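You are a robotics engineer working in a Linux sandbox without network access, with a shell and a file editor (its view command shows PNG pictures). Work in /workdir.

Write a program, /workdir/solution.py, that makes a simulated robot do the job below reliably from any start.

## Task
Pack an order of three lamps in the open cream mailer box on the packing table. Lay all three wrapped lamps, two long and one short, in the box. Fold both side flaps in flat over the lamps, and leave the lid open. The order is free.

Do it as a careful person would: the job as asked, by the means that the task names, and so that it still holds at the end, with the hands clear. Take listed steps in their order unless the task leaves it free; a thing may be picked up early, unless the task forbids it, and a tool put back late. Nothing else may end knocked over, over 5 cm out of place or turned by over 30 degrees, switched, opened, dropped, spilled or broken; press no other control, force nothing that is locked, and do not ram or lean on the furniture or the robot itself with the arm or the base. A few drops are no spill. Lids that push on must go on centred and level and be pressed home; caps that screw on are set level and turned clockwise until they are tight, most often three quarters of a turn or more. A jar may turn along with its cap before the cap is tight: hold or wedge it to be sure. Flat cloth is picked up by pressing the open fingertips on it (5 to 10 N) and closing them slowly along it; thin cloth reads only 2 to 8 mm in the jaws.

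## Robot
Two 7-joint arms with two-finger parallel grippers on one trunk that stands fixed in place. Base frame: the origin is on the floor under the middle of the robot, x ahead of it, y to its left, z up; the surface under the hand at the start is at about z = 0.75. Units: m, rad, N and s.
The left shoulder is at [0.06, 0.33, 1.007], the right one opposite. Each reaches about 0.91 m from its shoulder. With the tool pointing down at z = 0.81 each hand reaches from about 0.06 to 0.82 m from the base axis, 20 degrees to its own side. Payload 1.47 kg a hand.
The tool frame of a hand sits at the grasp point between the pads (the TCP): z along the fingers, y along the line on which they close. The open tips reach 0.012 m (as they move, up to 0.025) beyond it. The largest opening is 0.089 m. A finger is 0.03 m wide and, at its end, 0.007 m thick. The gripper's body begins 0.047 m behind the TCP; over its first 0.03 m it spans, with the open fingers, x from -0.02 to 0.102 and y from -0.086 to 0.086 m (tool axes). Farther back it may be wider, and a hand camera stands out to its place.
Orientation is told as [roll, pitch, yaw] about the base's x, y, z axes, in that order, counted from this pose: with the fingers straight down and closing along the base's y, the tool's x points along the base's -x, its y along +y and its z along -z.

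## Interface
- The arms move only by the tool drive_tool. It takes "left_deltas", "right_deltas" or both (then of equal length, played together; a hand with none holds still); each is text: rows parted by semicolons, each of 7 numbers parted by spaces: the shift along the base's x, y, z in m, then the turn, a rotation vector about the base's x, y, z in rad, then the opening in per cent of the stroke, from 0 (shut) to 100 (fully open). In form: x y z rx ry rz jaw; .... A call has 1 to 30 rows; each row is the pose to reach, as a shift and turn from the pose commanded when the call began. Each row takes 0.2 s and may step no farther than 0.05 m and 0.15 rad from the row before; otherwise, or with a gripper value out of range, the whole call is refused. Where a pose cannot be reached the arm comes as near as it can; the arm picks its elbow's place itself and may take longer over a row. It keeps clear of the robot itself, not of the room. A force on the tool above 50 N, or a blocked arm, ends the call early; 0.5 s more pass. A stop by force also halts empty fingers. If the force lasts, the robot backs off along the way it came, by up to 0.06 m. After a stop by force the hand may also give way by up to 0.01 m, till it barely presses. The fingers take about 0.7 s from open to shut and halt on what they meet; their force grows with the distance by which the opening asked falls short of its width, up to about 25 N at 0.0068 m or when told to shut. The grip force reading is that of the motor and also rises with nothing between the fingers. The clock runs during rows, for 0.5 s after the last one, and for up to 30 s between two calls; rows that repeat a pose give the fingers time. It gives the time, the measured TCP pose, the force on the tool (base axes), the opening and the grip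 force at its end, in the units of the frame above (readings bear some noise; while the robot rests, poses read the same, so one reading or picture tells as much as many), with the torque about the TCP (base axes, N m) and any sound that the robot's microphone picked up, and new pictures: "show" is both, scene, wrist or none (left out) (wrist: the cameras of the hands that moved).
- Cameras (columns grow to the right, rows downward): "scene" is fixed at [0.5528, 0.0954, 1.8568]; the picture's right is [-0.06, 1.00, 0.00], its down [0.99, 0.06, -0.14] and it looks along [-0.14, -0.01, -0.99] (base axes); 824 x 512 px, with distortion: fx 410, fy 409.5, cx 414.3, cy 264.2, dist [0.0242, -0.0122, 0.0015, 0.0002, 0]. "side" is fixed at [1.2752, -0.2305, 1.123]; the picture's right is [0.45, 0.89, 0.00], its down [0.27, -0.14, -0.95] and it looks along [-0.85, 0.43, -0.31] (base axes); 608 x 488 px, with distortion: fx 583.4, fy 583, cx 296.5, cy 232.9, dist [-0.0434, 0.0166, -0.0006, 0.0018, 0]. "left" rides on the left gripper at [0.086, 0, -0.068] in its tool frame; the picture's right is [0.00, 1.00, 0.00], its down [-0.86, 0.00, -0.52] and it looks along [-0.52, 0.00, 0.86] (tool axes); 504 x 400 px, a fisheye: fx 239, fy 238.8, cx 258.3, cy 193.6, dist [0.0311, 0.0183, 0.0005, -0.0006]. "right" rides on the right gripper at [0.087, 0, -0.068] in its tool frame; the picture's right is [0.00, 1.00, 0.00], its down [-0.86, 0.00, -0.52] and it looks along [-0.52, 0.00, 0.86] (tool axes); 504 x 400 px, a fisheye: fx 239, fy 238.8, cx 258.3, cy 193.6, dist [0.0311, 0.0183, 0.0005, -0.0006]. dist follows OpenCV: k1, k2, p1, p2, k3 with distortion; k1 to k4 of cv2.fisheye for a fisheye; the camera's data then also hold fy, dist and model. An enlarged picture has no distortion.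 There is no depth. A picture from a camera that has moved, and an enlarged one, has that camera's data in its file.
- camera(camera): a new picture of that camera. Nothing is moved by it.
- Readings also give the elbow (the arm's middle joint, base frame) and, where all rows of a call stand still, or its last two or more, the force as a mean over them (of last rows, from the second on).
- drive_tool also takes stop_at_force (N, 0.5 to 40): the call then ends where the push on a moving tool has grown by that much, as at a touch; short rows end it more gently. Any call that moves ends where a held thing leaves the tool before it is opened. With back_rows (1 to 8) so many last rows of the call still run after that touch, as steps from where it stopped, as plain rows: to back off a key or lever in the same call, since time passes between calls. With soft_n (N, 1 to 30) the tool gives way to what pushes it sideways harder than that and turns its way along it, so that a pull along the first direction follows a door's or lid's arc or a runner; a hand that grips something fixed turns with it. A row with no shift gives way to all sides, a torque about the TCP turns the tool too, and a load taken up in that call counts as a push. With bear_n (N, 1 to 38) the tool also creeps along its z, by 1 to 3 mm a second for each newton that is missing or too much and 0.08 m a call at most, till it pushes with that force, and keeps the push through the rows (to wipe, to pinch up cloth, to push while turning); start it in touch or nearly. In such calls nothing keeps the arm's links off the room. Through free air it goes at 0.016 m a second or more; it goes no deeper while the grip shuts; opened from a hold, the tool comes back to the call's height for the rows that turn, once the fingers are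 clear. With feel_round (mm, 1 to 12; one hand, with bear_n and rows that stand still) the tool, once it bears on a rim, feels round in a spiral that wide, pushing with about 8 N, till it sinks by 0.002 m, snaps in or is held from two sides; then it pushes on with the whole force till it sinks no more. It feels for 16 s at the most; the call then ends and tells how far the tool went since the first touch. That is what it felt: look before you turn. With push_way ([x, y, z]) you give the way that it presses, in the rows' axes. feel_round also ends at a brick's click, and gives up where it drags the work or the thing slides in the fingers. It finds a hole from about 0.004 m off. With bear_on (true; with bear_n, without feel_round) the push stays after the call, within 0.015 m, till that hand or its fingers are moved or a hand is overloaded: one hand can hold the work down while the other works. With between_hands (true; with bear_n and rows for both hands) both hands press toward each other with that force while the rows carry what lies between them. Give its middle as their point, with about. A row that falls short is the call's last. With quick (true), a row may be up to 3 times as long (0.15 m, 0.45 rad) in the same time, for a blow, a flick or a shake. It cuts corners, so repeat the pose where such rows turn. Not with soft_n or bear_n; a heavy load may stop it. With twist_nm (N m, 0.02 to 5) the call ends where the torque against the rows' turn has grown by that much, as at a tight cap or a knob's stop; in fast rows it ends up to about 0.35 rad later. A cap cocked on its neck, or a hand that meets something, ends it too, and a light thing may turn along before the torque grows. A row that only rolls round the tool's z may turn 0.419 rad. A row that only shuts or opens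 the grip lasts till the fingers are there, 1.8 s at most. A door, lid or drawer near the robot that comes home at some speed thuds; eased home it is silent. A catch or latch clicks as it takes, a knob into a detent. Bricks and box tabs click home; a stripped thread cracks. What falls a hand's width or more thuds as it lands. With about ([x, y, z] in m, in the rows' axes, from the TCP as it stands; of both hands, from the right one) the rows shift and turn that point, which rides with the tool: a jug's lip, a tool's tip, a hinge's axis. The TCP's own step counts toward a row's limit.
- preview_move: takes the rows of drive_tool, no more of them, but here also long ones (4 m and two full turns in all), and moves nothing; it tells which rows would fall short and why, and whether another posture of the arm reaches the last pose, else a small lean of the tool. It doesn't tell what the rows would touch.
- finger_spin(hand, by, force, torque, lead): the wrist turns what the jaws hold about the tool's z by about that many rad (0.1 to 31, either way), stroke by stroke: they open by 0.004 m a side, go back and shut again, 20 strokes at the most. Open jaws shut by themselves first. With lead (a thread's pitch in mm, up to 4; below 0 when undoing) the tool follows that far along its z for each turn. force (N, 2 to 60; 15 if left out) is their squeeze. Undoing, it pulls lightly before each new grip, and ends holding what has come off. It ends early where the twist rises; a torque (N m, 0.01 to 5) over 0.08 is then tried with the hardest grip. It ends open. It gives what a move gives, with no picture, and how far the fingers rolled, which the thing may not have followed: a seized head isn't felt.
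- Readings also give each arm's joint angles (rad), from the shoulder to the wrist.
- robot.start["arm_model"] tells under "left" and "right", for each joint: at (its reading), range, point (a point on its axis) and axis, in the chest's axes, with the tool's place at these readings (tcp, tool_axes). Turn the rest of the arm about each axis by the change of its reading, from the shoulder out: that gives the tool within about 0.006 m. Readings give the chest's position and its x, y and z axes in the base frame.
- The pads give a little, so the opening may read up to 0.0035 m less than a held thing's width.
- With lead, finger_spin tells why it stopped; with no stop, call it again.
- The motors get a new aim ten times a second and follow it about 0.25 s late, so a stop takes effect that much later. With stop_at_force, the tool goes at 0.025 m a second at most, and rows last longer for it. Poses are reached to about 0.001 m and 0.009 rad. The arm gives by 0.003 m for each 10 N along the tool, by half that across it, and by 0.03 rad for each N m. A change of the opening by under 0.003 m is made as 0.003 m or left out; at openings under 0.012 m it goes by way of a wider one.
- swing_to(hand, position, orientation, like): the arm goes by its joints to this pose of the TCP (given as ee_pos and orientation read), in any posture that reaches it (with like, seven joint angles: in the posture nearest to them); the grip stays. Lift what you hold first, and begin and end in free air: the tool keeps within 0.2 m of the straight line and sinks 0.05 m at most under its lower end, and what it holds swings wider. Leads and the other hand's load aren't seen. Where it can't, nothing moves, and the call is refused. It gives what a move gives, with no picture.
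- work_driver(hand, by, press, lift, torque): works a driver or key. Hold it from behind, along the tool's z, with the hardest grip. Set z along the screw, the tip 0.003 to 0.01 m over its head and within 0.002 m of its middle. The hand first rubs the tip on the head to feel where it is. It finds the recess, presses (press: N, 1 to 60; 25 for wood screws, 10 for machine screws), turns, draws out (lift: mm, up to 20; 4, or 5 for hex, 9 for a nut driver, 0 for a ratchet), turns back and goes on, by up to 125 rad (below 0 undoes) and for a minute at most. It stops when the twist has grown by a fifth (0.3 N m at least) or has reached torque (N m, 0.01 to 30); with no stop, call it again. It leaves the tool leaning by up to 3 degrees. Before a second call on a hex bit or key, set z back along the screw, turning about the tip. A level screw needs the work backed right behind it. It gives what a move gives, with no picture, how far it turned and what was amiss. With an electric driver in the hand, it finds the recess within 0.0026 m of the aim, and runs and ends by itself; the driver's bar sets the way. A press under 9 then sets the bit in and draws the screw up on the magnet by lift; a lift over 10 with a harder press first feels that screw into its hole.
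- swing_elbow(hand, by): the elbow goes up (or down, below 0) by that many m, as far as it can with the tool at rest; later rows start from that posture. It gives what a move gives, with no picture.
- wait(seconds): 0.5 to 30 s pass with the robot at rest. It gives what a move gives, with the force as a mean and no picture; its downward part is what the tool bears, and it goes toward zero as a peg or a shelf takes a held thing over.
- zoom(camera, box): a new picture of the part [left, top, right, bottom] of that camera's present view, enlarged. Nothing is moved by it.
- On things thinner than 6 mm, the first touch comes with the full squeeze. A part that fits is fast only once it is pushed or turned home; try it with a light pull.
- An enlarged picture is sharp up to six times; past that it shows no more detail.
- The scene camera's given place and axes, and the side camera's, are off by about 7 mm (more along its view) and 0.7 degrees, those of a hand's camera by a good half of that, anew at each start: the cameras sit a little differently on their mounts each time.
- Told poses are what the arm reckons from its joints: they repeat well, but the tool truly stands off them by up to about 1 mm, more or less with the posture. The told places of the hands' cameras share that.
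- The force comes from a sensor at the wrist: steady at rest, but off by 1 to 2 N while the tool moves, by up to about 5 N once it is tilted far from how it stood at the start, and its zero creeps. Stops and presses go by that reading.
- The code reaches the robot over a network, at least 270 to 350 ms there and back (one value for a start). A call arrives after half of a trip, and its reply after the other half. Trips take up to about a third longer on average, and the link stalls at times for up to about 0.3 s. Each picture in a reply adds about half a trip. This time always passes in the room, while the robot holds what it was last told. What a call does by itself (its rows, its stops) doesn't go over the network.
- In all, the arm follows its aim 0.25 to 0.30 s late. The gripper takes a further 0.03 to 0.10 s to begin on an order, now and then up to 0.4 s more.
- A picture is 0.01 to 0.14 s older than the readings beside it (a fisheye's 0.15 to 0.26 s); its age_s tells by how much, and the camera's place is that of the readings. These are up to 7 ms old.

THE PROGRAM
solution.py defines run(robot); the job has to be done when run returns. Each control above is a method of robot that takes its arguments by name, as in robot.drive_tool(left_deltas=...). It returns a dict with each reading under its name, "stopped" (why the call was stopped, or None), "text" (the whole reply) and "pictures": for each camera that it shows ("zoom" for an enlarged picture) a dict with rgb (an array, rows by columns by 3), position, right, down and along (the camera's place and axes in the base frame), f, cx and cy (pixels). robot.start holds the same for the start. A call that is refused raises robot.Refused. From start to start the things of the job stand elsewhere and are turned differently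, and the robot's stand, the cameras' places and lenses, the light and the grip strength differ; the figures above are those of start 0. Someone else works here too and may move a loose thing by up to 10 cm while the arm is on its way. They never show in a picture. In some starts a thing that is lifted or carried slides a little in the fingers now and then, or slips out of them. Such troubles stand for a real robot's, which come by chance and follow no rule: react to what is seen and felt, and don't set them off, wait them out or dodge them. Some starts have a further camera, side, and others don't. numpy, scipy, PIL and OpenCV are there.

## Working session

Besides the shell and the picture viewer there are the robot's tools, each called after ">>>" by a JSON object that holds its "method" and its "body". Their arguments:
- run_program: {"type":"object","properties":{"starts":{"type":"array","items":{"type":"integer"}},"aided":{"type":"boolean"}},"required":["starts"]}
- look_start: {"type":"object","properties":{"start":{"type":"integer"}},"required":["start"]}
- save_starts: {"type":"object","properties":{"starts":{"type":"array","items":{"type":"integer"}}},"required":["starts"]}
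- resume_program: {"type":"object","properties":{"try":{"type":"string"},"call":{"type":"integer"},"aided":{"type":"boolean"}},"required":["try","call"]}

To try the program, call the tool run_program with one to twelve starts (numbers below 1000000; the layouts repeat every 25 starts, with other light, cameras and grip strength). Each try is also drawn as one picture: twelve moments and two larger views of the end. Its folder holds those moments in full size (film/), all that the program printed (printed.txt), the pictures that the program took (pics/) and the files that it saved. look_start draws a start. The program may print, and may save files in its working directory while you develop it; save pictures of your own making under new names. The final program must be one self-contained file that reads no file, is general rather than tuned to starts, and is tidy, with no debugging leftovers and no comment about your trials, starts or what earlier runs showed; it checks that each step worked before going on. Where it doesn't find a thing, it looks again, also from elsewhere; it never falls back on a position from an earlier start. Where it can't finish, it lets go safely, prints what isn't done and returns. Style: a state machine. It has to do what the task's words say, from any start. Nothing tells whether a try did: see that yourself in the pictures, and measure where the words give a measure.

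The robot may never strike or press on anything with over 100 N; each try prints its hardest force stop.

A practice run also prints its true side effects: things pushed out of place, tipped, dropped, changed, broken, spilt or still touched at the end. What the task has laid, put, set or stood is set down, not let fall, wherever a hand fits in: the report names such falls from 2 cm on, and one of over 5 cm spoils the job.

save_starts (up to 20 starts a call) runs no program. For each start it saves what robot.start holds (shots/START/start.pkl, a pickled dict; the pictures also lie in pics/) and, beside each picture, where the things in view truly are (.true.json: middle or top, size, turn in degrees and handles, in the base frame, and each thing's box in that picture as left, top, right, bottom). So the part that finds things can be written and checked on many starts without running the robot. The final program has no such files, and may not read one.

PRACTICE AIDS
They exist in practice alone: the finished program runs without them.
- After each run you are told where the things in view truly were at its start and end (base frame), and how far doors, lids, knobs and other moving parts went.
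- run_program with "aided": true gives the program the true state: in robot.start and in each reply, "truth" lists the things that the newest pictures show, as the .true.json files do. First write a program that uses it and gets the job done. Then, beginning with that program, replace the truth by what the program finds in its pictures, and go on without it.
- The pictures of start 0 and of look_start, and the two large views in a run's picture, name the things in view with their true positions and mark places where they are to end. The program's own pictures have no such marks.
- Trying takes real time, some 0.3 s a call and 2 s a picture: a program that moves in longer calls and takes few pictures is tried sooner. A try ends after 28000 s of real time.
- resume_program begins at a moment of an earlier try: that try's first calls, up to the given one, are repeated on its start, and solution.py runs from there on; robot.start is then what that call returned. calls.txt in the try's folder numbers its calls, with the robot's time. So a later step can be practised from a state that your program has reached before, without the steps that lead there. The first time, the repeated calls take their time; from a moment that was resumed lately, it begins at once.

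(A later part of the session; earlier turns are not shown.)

```bash
cd /workdir; cat dev/src/p4_vision.py
```

```text
# --------------------------------------------------------------------------- seeing

# Hues are log(blue / red), counted from that of the box's cream inside.
WOOD_HUE, PALE_FROM, LAMP_FROM, LAMP_HUE, BLUE_FROM = -0.59, -0.19, 0.055, 0.12, 0.45
MOUNT_SPREAD = np.array([0.004] * 3 + [0.007] * 3 + [0.7])
# How freely a fit may shift a lamp along, and turn it about, its own axes.
LYING = np.array([0.02, 0.02, 1e-5, 1e-5, 1e-5, 0.2])
ANYHOW = np.array([0.02, 0.02, 0.02, 1e-5, 0.2, 0.2])
IN_JAWS = np.array([0.02, 0.001, 0.003, 1e-5, 0.1, 0.02])
BIN_HEIGHT, CLUTTER_HEIGHT = 0.135, 0.05


class Camera:
    """A hand camera and what has been learnt about it: its colour cast and how it is mounted."""

    def __init__(self, picture):
        self.focal = np.array([picture["f"], picture["fy"]])
        self.middle = np.array([picture["cx"], picture["cy"]])
        self.lens = np.polynomial.Polynomial([0, 1, *itertools.chain(*((0, k) for k in picture["dist"]))])
        self.mount = np.zeros(7)        # shift, turn, and how many pixels pale areas bloom
        self.cream = None
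        rows, columns = picture["rgb"].shape[:2]
        plane = (np.dstack(np.meshgrid(np.arange(columns), np.arange(rows))) - self.middle) / self.focal
        angles = np.linspace(0, 1.5, 600)
        angle = np.interp(norm(plane), self.lens(angles), angles)
        self.rays = np.dstack([unit(plane) * np.sin(angle)[..., None], np.cos(angle)])
        self.lit = angle < 1.05

    def pixels(self, local):
        angle = np.minimum(np.arctan2(norm(local[..., :2]), local[..., 2]), 1.5)
        return self.middle + self.focal * unit(local[..., :2]) * self.lens(angle)[..., None]


def square(size):
    return np.ones((size, size), np.uint8)


class View:
    """One picture from a hand camera, as a map of hues."""

    def __init__(self, camera, picture, tool, opening):
        self.camera = camera
        self.told_eye = np.array(picture["position"])
        self.told_axes = np.c_[picture["right"], picture["down"], picture["along"]]
        red, green, blue = cv2.split(np.log(cv2.GaussianBlur(np.float32(picture["rgb"]), (0, 0), 0.9) + 1))
        self.raw_hue = blue - red
        self.green = green - red - 0.34 * self.raw_hue      # the same for all shades of the wood
        self.clear = np.float32(camera.lit)
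        doubt = 0.002 if camera.mount.any() else 0.007
        palm = [Block.spanning((-0.023, 0.023), (y, y + 0.0265), (-0.12, -0.047))
                for y in np.arange(-2, 2) * 0.0265]
        for block in finger_blocks(opening) + palm:
            self.cover(block.grown(doubt).placed(*tool).corners())
        if camera.cream is None:
            hues, seen = self.sample(self.raw_hue, Chart(0.01, (0.30, 0.85), (-0.42, 0.42)).points)
            camera.cream = np.percentile(hues[seen], 20) - WOOD_HUE

    @property
    def eye(self):
        return self.told_eye + self.told_axes @ self.camera.mount[:3]

    @property
    def axes(self):
        return self.told_axes @ rotation(self.camera.mount[3:6])

    @property
    def hue(self):
        return np.float32(self.raw_hue - self.camera.cream)

    @property
    def pale(self):
        """From 0 to 1: how surely each pixel is cream or wrap, and neither wood, kraft nor blue."""
        return np.clip(0.5 + np.minimum(self.hue - PALE_FROM, BLUE_FROM - self.hue) / 0.3, 0, 1)

    @cached_property
    def wrapped(self):
        """From 0 to 1: how surely each pixel is wrap.  Edges lie halfway to the background's hue."""
        hue = self.hue
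        core = cv2.morphologyEx(np.uint8((hue > LAMP_FROM) & (hue < 0.3)), cv2.MORPH_OPEN, square(3))
        background = np.minimum(cv2.erode(hue, square(7)), 0)
        share = np.clip((hue - background) / (LAMP_HUE - background), 0, 1)
        return np.float32(share * cv2.dilate(core, square(7)) * (hue < BLUE_FROM))

    def project(self, points):
        return self.camera.pixels((points - self.eye) @ self.axes)

    def cover(self, points):
        """Leave out the part of the picture that a thing spanning these points hides."""
        self.clear = cv2.fillConvexPoly(self.clear.copy(), cv2.convexHull(np.int32(self.project(points).round())), 0)

    def keep_to(self, table):
        """Leave out the floor and the robot, which are as pale as the things on the table."""
        rays = self.camera.rays @ self.axes.T
        spots = self.eye + rays * (TABLE - self.eye[2]) / np.minimum(rays[..., 2:], -0.01)
        self.clear = self.clear * np.all((spots > table.centre - table.half)[..., :2], axis=-1)

    def cover_lamp(self, lamp):
        points, normals = replace(lamp, traced=None).silhouette(self.eye)
        self.cover(points + 0.005 * normals)

    def sample(self, image, points):
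        """The image at a two-dimensional array of points, and which of them are in clear view."""
        pixels = np.float32(self.project(points))
        if not pixels.size:
            return np.zeros(points.shape[:2]), np.zeros(points.shape[:2], bool)
        return (cv2.remap(np.float32(image), pixels, None, cv2.INTER_LINEAR),
                cv2.remap(self.clear, pixels, None, cv2.INTER_LINEAR) > 0.99)

    def edges(self, image, points, strides, count):
        """Where the image falls through 0.5 within `count` strides of each point (NaN: nowhere)."""
        steps = np.arange(-count - 2, count + 3)
        level, clear = self.sample(image, points[:, None] + steps[:, None] * strides[:, None])
        inner, outer = level[:, 1:-2], level[:, 2:-1]
        falls = ((level[:, :-3] > 0.5) & (inner > 0.5) & (outer <= 0.5) & (level[:, 3:] <= 0.5)
                 & clear[:, :-3] & clear[:, 3:])
        places = np.where(falls, steps[1:-2] + (inner - 0.5) / np.maximum(inner - outer, 1e-6), np.inf)
        nearest = places[np.arange(len(points)), np.abs(places).argmin(axis=1)]
        return np.where(np.isfinite(nearest), nearest, np.nan)

    def expect(self, box):
        """For every third pixel: whether the box's cream should show there."""
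        rays = self.camera.rays[::3, ::3]
        faces = box.trace(self.eye, rays.reshape(-1, 3) @ self.axes.T)[0].reshape(rays.shape[:2])
        return (faces == CREAM) & (self.clear[::3, ::3] > 0)

    def shows(self, box):
        return self.expect(box).sum() > 500


class Chart:
    """A grid over the table, on which views are laid together as seen from above."""

    def __init__(self, cell, x_range=(0.08, 1.22), y_range=(-0.68, 0.72)):
        self.cell = cell
        x, y = np.meshgrid(np.arange(*x_range, cell), np.arange(*y_range, cell), indexing="ij")
        self.points = np.dstack([x, y, np.full_like(x, TABLE)])

    def window(self, reach):
        """Offsets from the middle cell of a square kernel."""
        steps = np.arange(-int(reach / self.cell), int(reach / self.cell) + 1) * self.cell
        return np.dstack(np.meshgrid(steps, steps, [0.0], indexing="ij"))

    def vote(self, views, test, height, box=None):
        """From -1 to 1: how the views that see each cell answer `test`; 0 where none sees it."""
        points, total, voters = self.points + height * UP, 0, 0
        for view in views:
            answer, seen = view.sample(test(view), points)
            if box:
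                seen[seen] = ~box.hides(view.eye, points[seen])
            total, voters = total + (2 * answer - 1) * seen, voters + seen
        return total / np.maximum(voters, 1)

    def under(self, blocks, margin):
        covered = np.zeros(self.points.shape[:2], np.uint8)
        for block in blocks:
            cells = (block.grown(margin).corners() - self.points[0, 0])[:, 1::-1] / self.cell
            cv2.fillConvexPoly(covered, cv2.convexHull(np.int32(cells.round())), 1)
        return covered > 0

    def blocks(self, mask, height):
        """A block of that height round each sizeable patch of the mask, the largest first."""
        count, labels, stats, _ = cv2.connectedComponentsWithStats(np.uint8(mask))
        found = []
        for label in sorted(range(1, count), key=lambda i: -stats[i, cv2.CC_STAT_AREA]):
            if stats[label, cv2.CC_STAT_AREA] * self.cell ** 2 > 0.003:
                middle, size, angle = cv2.minAreaRect(np.float32(self.points[labels == label][:, :2]))
                found.append(Block(np.array([*middle, TABLE + height / 2]), about(2, angle * DEG),
                                   np.array([*np.add(size, self.cell), height]) / 2))
        return found


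def correlate(image, kernel):
    return cv2.filter2D(np.float32(image), -1, np.float32(kernel), borderType=cv2.BORDER_CONSTANT)


def robust_step(slopes, errors, outlier, so_far, spread):
    """One Gauss-Newton step that discounts large errors and keeps the total change within `spread`."""
    slopes, errors = np.concatenate(slopes), np.concatenate(errors)
    slopes, errors = slopes[np.isfinite(errors)], errors[np.isfinite(errors)]
    step = np.zeros(len(spread))
    for _ in range(6):
        weights = 0.3 / (1 + ((errors - slopes @ step) / outlier) ** 2)
        step = np.linalg.solve(slopes.T @ (weights[:, None] * slopes) + np.diag(spread ** -2.0),
                               slopes.T @ (weights * errors) - so_far / spread ** 2)
    return step


def cream_outline(view, box):
    """Which points of the box's outline border its cream in this view, and a pixel's outward stride."""
    points, directions = box.outline()
    sight = points - view.eye
    pixel = unit(np.cross(directions, sight)) * norm(sight)[:, None] / view.camera.focal[0]
    cream = [box.trace(view.eye, sight + shift * pixel)[0] == CREAM for shift in (-3, -0.1, 0.1, 3)]
    index = np.flatnonzero((cream[0] == cream[1]) & (cream[1] != cream[2]) & (cream[2] == cream[3]))
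    return index, np.where(cream[1], 1, -1)[index, None] * pixel[index]


def fit_box(views, box, searches=(12, 6, 3, 3), hinges=0.01, calibrate=False):
    """Fit the box to its outline in the views; with `calibrate`, the cameras' mounts as well."""
    cameras = list(dict.fromkeys(view.camera for view in views)) if calibrate else []
    spread = np.concatenate([[0.02, 0.02, 0.15, hinges, hinges, hinges / 2]] + [MOUNT_SPREAD] * len(cameras))
    changed, small = np.zeros(6), 1e-5
    for search in searches:
        points = box.outline()[0]
        motions = np.array([box.adjusted(step).outline()[0] - points for step in small * np.eye(6)]) / small
        slopes, errors = [], []
        for view in views:
            index, strides = cream_outline(view, box)
            gauge = strides / dot(strides, strides)[:, None]
            mounting = np.c_[-gauge @ view.axes, np.cross(gauge, points[index] - view.eye) @ view.axes,
                             np.ones(len(index))]
            slopes.append(np.hstack([dot(motions[:, index], gauge).T,
                                     *(mounting * (camera is view.camera) for camera in cameras)]))
            errors.append(view.edges(view.pale, points[index], strides, search) - view.camera.mount[6])
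        so_far = np.concatenate([changed] + [camera.mount for camera in cameras])
        step = robust_step(slopes, errors, 0.2 * search, so_far, spread)
        box, changed = box.adjusted(step[:6]), changed + step[:6]
        for camera, change in zip(cameras, step[6:].reshape(-1, 7)):
            camera.mount = camera.mount + change
    return box


def box_overlap(views, box):
    """How many pixels in and round the box are pale in both the views and the model, and in either."""
    both = either = 0
    for view in views:
        expected, pale = view.expect(box), view.pale[::3, ::3] > 0.5
        near = (view.clear[::3, ::3] > 0) & (cv2.dilate(np.uint8(expected), square(9)) > 0)
        both += np.sum(pale & expected)
        either += np.sum(near & (expected | (pale & (view.hue[::3, ::3] < LAMP_FROM))))
    return both, max(either, 200)


def box_match(views, box):
    return np.divide(*box_overlap(views, box))


def find_box(views, like):
    """Search the whole table, and the place of `like`, for a box with its flaps and lid."""
    chart = Chart(0.01)
    votes = chart.vote(views, lambda view: (view.hue > PALE_FROM) & (view.hue < 0.3), RIM)
    window, high = chart.window(0.32), (TABLE + 10) * UP
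    rays = (window + (TABLE + RIM) * UP - high).reshape(-1, 3)
    peaks = []
    for yaw in np.arange(0, 360, 7.5) * DEG:
        shape = np.uint8(replace(like, x=0.0, y=0.0, yaw=yaw).trace(high, rays)[0] == CREAM)
        shape = shape.reshape(window.shape[:2])
        score = correlate(votes, 1.7 * shape - 0.7 * cv2.dilate(shape, square(7)))
        x, y, _ = chart.points.reshape(-1, 3)[score.argmax()]
        peaks.append((score.max(), replace(like, x=x, y=y, yaw=yaw)))
    guesses = []
    for _, box in sorted(peaks, key=lambda peak: -peak[0]):
        if len(guesses) < 4 and all(abs(wrap(box.yaw - other.yaw)) > 20 * DEG for other in guesses):
            guesses.append(box)
    fits = [fit_box(views, box, (24, 16, 10, 6, 3)) for box in guesses] + [fit_box(views, like)]
    return max(fits, key=lambda box: np.dot(box_overlap(views, box), [1, -0.7]))


def read_flaps(views, box):
    """The box with its flaps at whatever angles suit the views best."""
    for side in SIDES:
        angles = [box.flap(side), *np.arange(0, 141, 20) * DEG]
        box = max((box.with_flap(side, angle) for angle in angles), key=partial(box_match, views))
    return box


def learn_cream(views, box):
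    """Set each camera's hue scale by the box's inside."""
    for camera in {view.camera for view in views}:
        hues = np.concatenate([view.raw_hue[::3, ::3][view.expect(box)] for view in views if view.camera is camera])
        if len(hues) > 300:
            camera.cream = np.percentile(hues, 60)


def lamp_edges(view, lamp, box, search):
    """The lamp's outline as far as it is in view: points, normals, and how far out its edge shows."""
    points, normals = lamp.silhouette(view.eye)
    beside = points + 0.003 * normals
    blue, seen = view.sample(view.hue > BLUE_FROM, beside[None])
    shown = seen[0] & (blue[0] < 0.1) & ~box.hides(view.eye, beside) & ~box.hides(view.eye, points)
    points, normals = points[shown], normals[shown]
    return points, normals, 0.001 * view.edges(view.wrapped, points, 0.001 * normals, int(search / 0.001))


def trace_lamp(view, lamp, box):
    """The lamp with its own lumpy outline, by which a small slide in the jaws shows."""
    points, normals, misses = lamp_edges(view, lamp, box, 0.008)
    found = np.isfinite(misses)
    points = (points + misses[:, None] * normals - lamp.centre)[found]
    return replace(lamp, traced=(points @ lamp.axes, normals[found] @ lamp.axes) if found.sum() > 20 else None)


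def in_good_view(view, lamp, box):
    shown = len(lamp_edges(view, lamp, box, 0.001)[0]) / len(lamp.silhouette(view.eye)[0])
    return shown > 0.5 and unit(view.eye - lamp.centre)[2] > 0.75


def fit_lamp(views, lamp, box, spread=LYING, searches=(0.024, 0.012, 0.006, 0.006)):
    changed, noise = np.zeros(6), 0.0015
    for search in searches:
        slopes, errors = [], []
        for view in views:
            points, normals, misses = lamp_edges(view, lamp, box, search)
            slopes.append(np.c_[normals @ lamp.axes, np.cross(points - lamp.centre, normals) @ lamp.axes] / noise)
            errors.append(misses / noise)
        step = robust_step(slopes, errors, 0.5 * search / noise, changed, spread)
        lamp, changed = lamp.adjusted(step), changed + step
    return lamp


def lamp_match(views, lamp, box):
    """Up to 1: how much of the lamp's outline shows where it should."""
    score = total = 0
    for view in views:
        points, normals, misses = lamp_edges(view, lamp, box, 0.008)
        endwise = np.abs(normals @ lamp.axes[:, 0])             # the ends tell the kinds apart
        beyond = np.prod(view.sample(view.wrapped, (points + 0.01 * normals)[None]), axis=0)[0]
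        score += np.nansum((1 + 2 * endwise) * np.exp(-(misses / 0.0045) ** 2)) - 3 * beyond @ endwise ** 4
        total += np.sum(1 + 2 * endwise)
    return score / max(total, 60)


def follow_held(view, lamp, box, others):
    """A lamp in the jaws, moved only if its outline plainly shows that it has slid or tipped."""
    view = copy.copy(view)
    for other in others:
        view.cover_lamp(other)
    best, best_match = lamp, lamp_match([view], lamp, box) + 0.08
    for along, pitch in itertools.product((0, 0.025, -0.025), (0, 0.4, -0.4)):
        if best_match < 0.9 or along == pitch == 0:
            slid = fit_lamp([view], lamp.adjusted(np.array([along, 0, 0, 0, pitch, 0])), box, IN_JAWS)
            match = lamp_match([view], slid, box) - 0.2 * abs(pitch)
            if match > best_match:
                best, best_match = slid, match
    return best


def lamp_gone(views, lamp, box, least=0.7):
    """Whether the views plainly show something else where the lamp should be."""
    points, answers = lamp.spine(15, 0.85) + np.outer([0, -0.01, 0.01], lamp.axes[:, 1])[:, None], []
    for view in views:
        wrapped, seen = view.sample(np.maximum(view.wrapped, view.hue > 0.3), points)
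        answers.extend(wrapped.max(axis=0)[seen[0] & ~box.hides(view.eye, points[0])] > 0.5)
    return len(answers) >= 8 and np.mean(answers) < least


def laid_flat(lamp, box):
    resting = TABLE + LAMP_HEIGHT / 2 + FLOOR * box.surrounds(lamp.centre)
    return Lamp(lamp.kind, at_height(lamp.centre, resting), about(2, lamp.yaw))


def settle(views, lamp, box):
    """Fit a lamp as lying flat on the table or in the box, unless it shows to rest higher up on the box."""
    lamp = fit_lamp(views, lamp, box, LYING, (0.03, 0.02))
    free = fit_lamp(views, lamp, box, ANYHOW, (0.016, 0.010, 0.006))
    raised = free.spine()[:, 2].max() > laid_flat(free, box).centre[2] + 0.016
    if raised and box.bears(free):
        return free
    return fit_lamp(views, laid_flat(lamp if raised else free, box), box, LYING, (0.016, 0.010, 0.006))


def lamp_spots(views, box, chart, allowed, height):
    """The likeliest places and headings for lamps whose axes lie at that height."""
    votes = chart.vote(views, lambda view: view.wrapped, height, box)
    yaws, scores = np.arange(0, 180, 7.5) * DEG, []
    for yaw in yaws:
        along, across, _ = np.abs(chart.window(0.09) @ about(2, yaw)).transpose(2, 0, 1)
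        body, flanks = (along < 0.07) & (across < 0.016), (along < 0.07) & (abs(across - 0.04) < 0.008)
        scores.append(correlate(votes, body / body.sum()) - correlate(votes > 0, 0.5 * flanks / flanks.sum()))
    best, which = np.max(scores, axis=0) * allowed, np.argmax(scores, axis=0)
    spots = []
    while len(spots) < 5 and best.max() > 0.25:
        cell = np.unravel_index(best.argmax(), best.shape)
        spots.append((chart.points[cell] + height * UP, about(2, yaws[which[cell]])))
        best[chart.under([Block(*spots[-1], np.array([0.11, 0.028, 0.01]))], 0)] = 0
    return spots


def find_lamps(views, kinds, box, table, fixtures):
    """Search the table and the box for the lamps of these kinds; returns those that were found."""
    chart = Chart(0.005)
    allowed = chart.under([table], 0) & ~chart.under(fixtures, 0)
    options, found = {kind: [(0.0, None)] for kind in kinds}, []
    for height in (LAMP_HEIGHT / 2, 1.5 * LAMP_HEIGHT):
        if len(found) == len(kinds):
            break
        for spot, kind in itertools.product(lamp_spots(views, box, chart, allowed, height), kinds):
            lamp = settle(views, Lamp(kind, *spot), box)
            raised = lamp.centre[2] > TABLE + LAMP_HEIGHT / 2 + 2 * FLOOR
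            remote = max(0.0, norm(lamp.centre[:2] - [0.45, 0]) - 0.5)      # far off, a white label looks much alike
            match = lamp_match(views, lamp, box) - 0.15 * raised - 1.5 * remote
            if match > (0.25 if box.surrounds(lamp.centre) else 0.45) and not lamp_gone(views, lamp, box):
                options[kind].append((match, lamp))
        for choice in sorted(itertools.product(*options.values()), key=lambda c: -sum(match for match, _ in c)):
            found = [lamp for _, lamp in choice if lamp]
            if all(norm(a.spine(9, 0.7)[:, None] - b.spine(9, 0.7)).min() > 0.025
                   for a, b in itertools.combinations(found, 2)):
                break
    return found


def find_table(views):
    """The table top, by its near and right edges; the others lie out of reach."""
    def is_wood(view):
        brown = (view.hue < PALE_FROM) & (view.clear > 0)
        return brown & (view.green < np.percentile(view.green[brown], 30) + 0.05)       # cardboard is greener

    def edge(votes):
        return np.cumsum(votes).argmin() + 1

    chart = Chart(0.01)
    wood = chart.vote(views, is_wood, 0.0)
    near = edge(wood[:50, 35:-30].sum(axis=1))
    right = edge(wood[near:near + 25, :70].sum(axis=0))
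    return Block.spanning(*np.transpose([chart.points[near, right], chart.points[-1, -1]]))


def find_bin(views):
    chart = Chart(0.005)
    blue = chart.vote(views, lambda view: view.hue > 0.2, BIN_HEIGHT - 0.005) > 0.6
    strong = chart.vote(views, lambda view: view.hue > BLUE_FROM + 0.2, BIN_HEIGHT - 0.005) > 0
    return chart.blocks(cv2.morphologyEx(np.uint8(blue & strong), cv2.MORPH_CLOSE, square(25)), BIN_HEIGHT)[:1]


def find_clutter(views, box, table, known):
    """Blocks round whatever else stands on the table."""
    chart = Chart(0.01)
    other = chart.vote(views, lambda view: view.hue > PALE_FROM, 0.01, box) > 0.9
    other &= chart.under([replace(table, half=table.half - [0.06, 0.03, 0])], 0) & ~chart.under(known, 0.04)
    return chart.blocks(cv2.morphologyEx(np.uint8(other), cv2.MORPH_OPEN, square(5)), CLUTTER_HEIGHT)
```

```bash
cd /workdir; cat dev/src/p5_plan.py
```

```text
# --------------------------------------------------------------------------- planning

TIP_GAP = 0.006                 # between the fingertips and what a lamp lies on
LET_GO = 0.008                  # how much wider than a lamp the jaws open to leave it
SHUT_HALF = 0.013               # half the thickness of the shut fingers
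PINCH_OPENING = 0.04
FLAT = 10 * DEG
PITCHES = np.array([10, 20, 30]) * DEG


@dataclass(frozen=True, eq=False)
class Scene:
    """What is known about the table.  A lamp in a hand is not part of it."""
    box: Box
    lamps: dict
    table: Block
    fixtures: list

    def obstacles(self, flaps=SIDES, give=0.0):
        """Everything on the table as blocks; lamps may be brushed aside by `give`."""
        lamps = [block.grown(-give) for lamp in self.lamps.values() for block in lamp.blocks()]
        return self.box.blocks(flaps) + self.fixtures + lamps

    def with_lamp(self, lamp):
        return replace(self, lamps={**self.lamps, lamp.kind: lamp})

    def without(self, kind):
        return replace(self, lamps={other: lamp for other, lamp in self.lamps.items() if other != kind})

    def with_box(self, box):
        """The scene with the box elsewhere; the lamps in it go along."""
        old = self.box
        carried = {kind: lamp.seen_from(old.origin, old.axes).placed(box.origin, box.axes)
                   for kind, lamp in self.lamps.items() if old.surrounds(lamp.centre)}
        return replace(self, box=box, lamps={**self.lamps, **carried})

    def on_table(self, points):
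        offsets = (points - self.table.centre) @ self.table.axes
        return bool(np.all(np.abs(offsets[..., :2]) < self.table.half[:2] - 0.05))

    def packed(self):
        """The lamps that lie well in the box, from its front wall to its lid."""
        low = [lamp for lamp in self.lamps.values() if self.box.surrounds(lamp.spine(share=0.9))
               and lamp.spine()[:, 2].max() < TABLE + RIM - LAMP_HEIGHT / 2]
        if len(low) < len(KINDS):       # one that lies askew leaves no room for the others
            low = [lamp for lamp in low if abs(wrap(lamp.yaw - self.box.yaw, np.pi)) < 35 * DEG]
        return sorted(low, key=lambda lamp: self.box.to_own(lamp.centre)[1])

    def loose(self):
        packed = self.packed()
        return [lamp for lamp in self.lamps.values() if lamp not in packed]

    def lane(self):
        """The middle and the width of the widest free strip in the box."""
        bounds = [-INNER_Y]
        for lamp in self.packed():
            bounds.extend(np.sort(self.box.to_own(lamp.spine(share=0.5))[:, 1]) + [-lamp.half[1], lamp.half[1]])
        low, high = max(np.reshape([*bounds, INNER_Y], (-1, 2)), key=np.diff)
        return (low + high) / 2, high - low


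@dataclass(frozen=True, eq=False)
class Stroke:
    """A piece of work: the hand comes down to the first point of `way` and leaves from the last."""
    arm: Arm
    axes: np.ndarray
    way: np.ndarray
    opening: float
    cost: float


def cheapest(options):
    return min(filter(None, options), key=lambda stroke: stroke.cost, default=None)


def easy(stroke, limit):
    return bool(stroke) and stroke.cost < limit


def feasible(arm, ways, frames, opening, costs, obstacles, load=None, least=0.002):
    """Those of the candidates that are in reach and touch nothing, the best first."""
    ends = [ways[:, 0], ways[:, -1]][:ways.shape[1]]
    paths = np.concatenate([ways, *map(arm.way_up, ends)], axis=1)
    turns = Rotation.from_matrix(frames @ arm.axes.T).magnitude()
    begun = (turns < 5 * DEG) & (norm(paths - arm.point).min(axis=1) < 0.015)       # not given up lightly
    reached, wrists = arm.posture(paths, frames[:, None], leeway=0.04 * begun[:, None])
    index = np.flatnonzero(reached.all(axis=1))
    if not len(index):
        return []
    ample, count = 0.012, paths.shape[1]
    body = hand_blocks(opening) + (load.blocks() if load else [])
    gaps = np.minimum(clearance(body, paths[index], frames[index].repeat(count, axis=0), obstacles, ample),
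                      clearance([WRIST], wrists[index], np.eye(3), obstacles, ample)).reshape(-1, count).min(axis=1)
    slack = np.minimum(arm.stretch - norm(wrists[index] - arm.shoulder).max(axis=1), ample)
    costs = (costs + np.minimum(2 * turns, 0.3) - 0.8 * begun)[index]
    costs += 4 * (1 - gaps / ample) ** 2 + 2 * (1 - slack / ample) ** 2
    for stroke in arm.failed:
        alike = norm(frames[index] - stroke.axes).sum(axis=1) + norm(ways[index, 0] - stroke.way[0]) / 0.05 < 0.15
        costs += 3 * alike
    return [Stroke(arm, frames[index[i]], ways[index[i]], opening, costs[i])
            for i in np.argsort(costs) if gaps[i] > least]


def low_fingers(spots, frames, opening, support):
    """TCPs that put the fingers' middle line through the spots and their tips just over the support."""
    along = frames[..., 2]
    tips = support + TIP_GAP + 0.016 * abs(frames[..., 2, 0]) + (opening / 2 + 0.007) * abs(frames[..., 2, 1])
    return spots + along * ((tips - spots[..., 2]) / along[..., 2] - tip_reach(opening))[..., None]


def grasps(scene, arm, lamp):
    """Ways to take the lamp across its middle, the best first."""
    others = scene.without(lamp.kind)
    own = lamp.seen_from(lamp.centre, lamp.axes)
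    lifted = clearance(own.blocks(), arm.way_up(lamp.centre), lamp.axes, scene.box.blocks() + scene.fixtures)
    if lifted.min() < (-0.003 if scene.box.surrounds(lamp.centre) else 0.004):
        return []
    sense, pitch, offset = combinations([0, np.pi], [-10 * DEG, 0, *PITCHES], np.arange(-2, 3) * 0.013)
    frames = tool_axes(lamp.yaw + sense, pitch)
    spots = lamp.centre + np.outer(offset, lamp.axes[:, 0])
    ways = low_fingers(spots, frames, lamp.kind.width, spots[:, 2] - LAMP_HEIGHT / 2)[:, None]
    costs = 2 * abs(pitch - 12 * DEG) + (offset / 0.018) ** 2 + max(0.0, 4 - lifted.min() / 0.005)
    return (feasible(arm, ways, frames, lamp.kind.width + 0.024, costs, others.obstacles())
            or feasible(arm, ways, frames, lamp.kind.width + 0.012, costs + 3, others.obstacles(), least=-0.002))


def set_downs(arm, held, centres, lamp_axes, costs, obstacles, least=0.002):
    frames = lamp_axes @ held.axes.T
    ways = (centres - frames @ held.centre)[:, None]
    return feasible(arm, ways, frames, held.kind.width + LET_GO, costs, obstacles, held, least)


def plan_lay(scene, arm, held):
    """Lay the held lamp along the widest free strip of the box."""
    along, across, sense, roll = combinations([-0.012, 0, 0.012], [-0.012, -0.003, 0, 0.003, 0.012],
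                                              [0, np.pi], np.array([-12, -6, 0, 6, 12]) * DEG)
    centres = scene.box.to_world(np.c_[along, across + scene.lane()[0], FLOOR + LAMP_HEIGHT / 2 + 0.01 * abs(roll)])
    costs = 20 * (abs(along) + abs(across)) + (roll / 0.18) ** 2
    return cheapest(set_downs(arm, held, centres, about(2, scene.box.yaw + sense) @ about(0, roll), costs,
                              scene.obstacles(), least=0.0))


def plan_direct(scene, arms, lamp):
    """A grasp from which the same hand can go on to lay the lamp in the box."""
    options = []
    for arm in arms:
        for grasp in grasps(scene, arm, lamp):
            if options and grasp.cost > cheapest(options).cost - 0.3 or len(options) > 7:
                break
            lay = plan_lay(scene.without(lamp.kind), arm, lamp.seen_from(grasp.way[0], grasp.axes))
            if lay:
                options.append(replace(grasp, cost=grasp.cost + lay.cost))
    return cheapest(options)


def plan_any_grasp(scene, arms, lamp):
    return cheapest(grasp for arm in arms for grasp in grasps(scene, arm, lamp))


def plan_stage(scene, arms, arm, station):
    """Set the held lamp down where one of `arms` can take it to the box once that stands at `station`."""
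    later = scene.with_box(station)
    x, y, yaw = combinations(np.arange(0.3, 0.62, 0.05), np.arange(-0.25, 0.42, 0.05), np.arange(12) * 30 * DEG)
    centres, frames = at_height(np.c_[x, y, x], TABLE + LAMP_HEIGHT / 2), about(2, yaw)
    column = Block(0.05 * UP, np.eye(3), arm.load.half + 0.05 * UP)
    room = clearance([column], centres, frames, scene.obstacles() + station.blocks(), 0.06)
    costs = np.hypot(x - 0.45, y) - 10 * room
    for i in np.argsort(costs)[:200]:
        lamp = Lamp(arm.load.kind, centres[i], frames[i])
        if room[i] > 0.02 and scene.on_table(lamp.spine()):
            stroke = cheapest(set_downs(arm, arm.load, centres[[i]], frames[[i]], costs[[i]], scene.obstacles()))
            if stroke and (not arms or plan_direct(replace(later, lamps={}), arms, lamp)):
                return stroke
    return None


def plan_nudge(scene, arms, lamp, side):
    """Push a lamp in the box to the wall on that side with the shut fingers, nearer the end that lags."""
    box, width = scene.box, lamp.kind.width
    skew = wrap(lamp.yaw - box.yaw, np.pi)
    lagging = -side * np.clip(0.15 * skew, -0.04, 0.04)
    sense, pitch, roll, gap, lift, along = combinations(
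        [0, np.pi], [*PITCHES, 38 * DEG], np.arange(-2, 3) * 10 * DEG, [0.008, 0.002, -0.006], [0.002, 0.009],
        lagging / 2 + np.array([-1, 0, 1]) * max(abs(lagging) / 2, 0.01))
    frames = tool_axes(box.yaw + sense, pitch, roll)
    spots = np.repeat((box.to_own(lamp.centre) + np.outer(along, heading(skew)))[:, None], 2, axis=1)
    spots[:, 0, 1] -= side * (width / 2 + SHUT_HALF + gap + 0.02 * abs(skew))
    spots[:, 1, 1] = side * (INNER_Y - width - SHUT_HALF)
    ways = low_fingers(box.to_world(spots), frames[:, None], 0.0, TABLE + FLOOR + lift[:, None])
    costs = (2 * abs(pitch - 12 * DEG) + (roll / 0.2) ** 2 + ((0.008 - gap) / 0.005) ** 2 + 30 * lift
             + ((along - lagging) / 0.02) ** 2)
    obstacles = scene.without(lamp.kind).obstacles(give=0.005)
    return cheapest(stroke for arm in arms for stroke in feasible(arm, ways, frames, 0.0, costs, obstacles))


def plan_fold(scene, arms, side):
    """Sweep a flap over with the shut fingers, at one of its ends, where it has no slot."""
    box, options = scene.box, []
    angles = np.linspace(box.flap(side) + 14 * DEG, 0, 9)
    for arm in arms:
        end, lean, spin = combinations([-0.062, 0.062], np.arange(0, 51, 10) * DEG, np.arange(-2, 3) * 45 * DEG)
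        hinges = np.c_[np.full_like(end, side * HINGE_X), end, np.full_like(end, HINGE_Z + WALL / 2)]
        bearing = arm.bearing(box.to_world(hinges))
        frames = rotation(lean[:, None] * heading(bearing - np.pi / 2)) @ tool_axes(bearing + spin)
        own = box.axes.T @ frames
        # The flap's top edge rests on the side of the fingers until it has passed their slant,
        # and from then on their leading corner rests on its face.
        slant = np.minimum(angles, np.arctan2(-own[:, 2, 2], side * own[:, 0, 2])[:, None])
        spoke = np.array([[-side, 0, 0], UP, [0, 0, 0]])
        contact = hinges[:, None] + (FLAP_LENGTH * heading(angles) - 0.018 * heading(slant)) @ spoke
        leading = np.clip(8 * heading(slant - np.pi / 2) @ spoke @ own, -1, 1) * [0.016, 0.008, 0]
        ways = box.to_world(contact - (leading + tip_reach(0.0) * UP) @ own.transpose(0, 2, 1))
        options += feasible(arm, ways, frames, 0.0, 2 * lean + 0.5 * abs(spin),
                            box.lid_sheets()[1:] + [box.flap_sheet(-side)] + scene.fixtures)[:1]
    return cheapest(options)


def plan_pinch(scene, arms, target, side):
    """Take a standing flap by its top edge, such that the hand can slide the box to `target`."""
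    box, card = scene.box, scene.box.flap_sheet(side)
    if not 70 * DEG < box.flap(side) < 135 * DEG:
        return None
    end, sense, pitch = combinations([-0.06, 0.06], SIDES, np.arange(-10, 41, 10) * DEG)
    across, outward, inward = card.axes.T
    frames = np.stack([np.outer(sense, across), np.outer(sense, inward), np.tile(-outward, (len(end), 1))], axis=-1)
    frames = frames @ about(1, pitch)
    grips = card.centre + np.outer(end, across) + (card.half[1] - 0.002) * outward
    ways = np.stack([grips + 0.045 * outward, grips], axis=1)
    carried = target.to_world(box.to_own(ways)), target.axes @ box.axes.T @ frames
    options = []
    for arm, i in itertools.product(arms, range(len(end))):
        costs = abs(pitch[[i]] - 10 * DEG)
        here = feasible(arm, ways[[i]], frames[[i]], PINCH_OPENING, costs, scene.obstacles([-side]))
        if here and feasible(arm, carried[0][[i]], carried[1][[i]], PINCH_OPENING, costs, scene.fixtures):
            options += here
    return cheapest(options)


def workable(scene, arms, limit):
    """Whether the box can be filled and both its flaps folded where it stands."""
    empty, box = replace(scene, lamps={}), scene.box
    lamp = Lamp(KINDS[1], box.to_world([0, 0, FLOOR + LAMP_HEIGHT / 2]), box.axes)
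    frames = tool_axes(box.yaw, PITCHES)
    holds = map(lamp.seen_from, low_fingers(lamp.centre, frames, lamp.kind.width, TABLE + FLOOR), frames)
    lays = (set_downs(arm, held, np.tile(lamp.centre, (3, 1)), about(2, box.yaw + sense) @ about(0, [-0.1, 0, 0.1]),
                      np.zeros(3), empty.obstacles()) for held in holds for arm in arms for sense in (0, np.pi))
    return (any(easy(cheapest(strokes), limit) for strokes in lays)
            and all(easy(plan_nudge(empty, arms, lamp, side), limit) for side in SIDES)
            and all(easy(plan_fold(empty, arms, side), limit) for side in SIDES))


def sweep_gaps(box, target, obstacles):
    """The box's distance from the obstacles, stage by stage on its way to `target`."""
    stages = [box.adjusted(share * target.shift_from(box)) for share in np.linspace(0, 1, 6)]
    return clearance(replace(box, x=0.0, y=0.0, yaw=0.0).blocks(), [stage.origin - TABLE * UP for stage in stages],
                     [stage.axes for stage in stages], obstacles)


def slides_freely(box, target, obstacles):
    gaps = sweep_gaps(box, target, obstacles)
    return gaps.min() > min(0.01, gaps[0] - 0.001)


def plan_station(scene, arms):
    """The nearest place for the box at which it can be worked on and covers no lamp.

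    Returns that place and the lamps that have to be cleared out of the way first.
    """
    def graspable(box, lamp, limit):
        return easy(plan_any_grasp(replace(scene, box=box, lamps={}, fixtures=[]), arms, lamp), limit)

    box = scene.box
    outside = [lamp for lamp in scene.loose() if not box.surrounds(lamp.centre)]
    covered = [lamp for lamp in outside if not graspable(box, lamp, 5.0)]
    if not covered and workable(scene, arms, 4.0):
        return box, []
    shifts = np.transpose(combinations(np.arange(-10, 4) * 0.02, np.arange(-6, 7) * 0.02, np.arange(-2, 3) * 0.2))
    costs = norm(shifts[:, :2]) + 0.15 * abs(shifts[:, 2])
    best, best_cost = (box, []), np.inf
    for i in np.argsort(costs)[1:]:
        if costs[i] > best_cost:
            break
        target = box.adjusted(shifts[i])
        short = box.adjusted(shifts[i] * (1 - 0.008 / costs[i]))        # it may not get quite there
        if (slides_freely(box, target, scene.fixtures + [b for lamp in covered for b in lamp.blocks()])
                and all(graspable(short, lamp, 1.5) for lamp in covered)
                and workable(scene.with_box(short), arms, 2.7)):
            in_the_way = [lamp for lamp in outside
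                          if not (slides_freely(box, target, lamp.blocks()) and graspable(target, lamp, 2.5))]
            if costs[i] + 0.03 * len(in_the_way) < best_cost:
                best, best_cost = (target, in_the_way), costs[i] + 0.03 * len(in_the_way)
    return best


def viewpoint(arm, target, spin, least_lean):
    """A hand pose whose camera looks down at the target from close by."""
    bearing, leans = arm.bearing(target), np.arange(least_lean, 66 * DEG, 5 * DEG)
    frames = rotation(np.outer(leans, heading(bearing - np.pi / 2))) @ tool_axes(bearing + spin, 20 * DEG)
    for distance in (0.30, 0.38, 0.46):
        points = target - frames @ ([0.086, 0, -0.068] + distance * np.array([-0.34, 0, 0.94]))
        usable = np.flatnonzero(arm.reaches(points, frames) & (points[:, 2] > TRAVEL))
        if len(usable):
            return points[usable[0]], frames[usable[0]]
    return None
```

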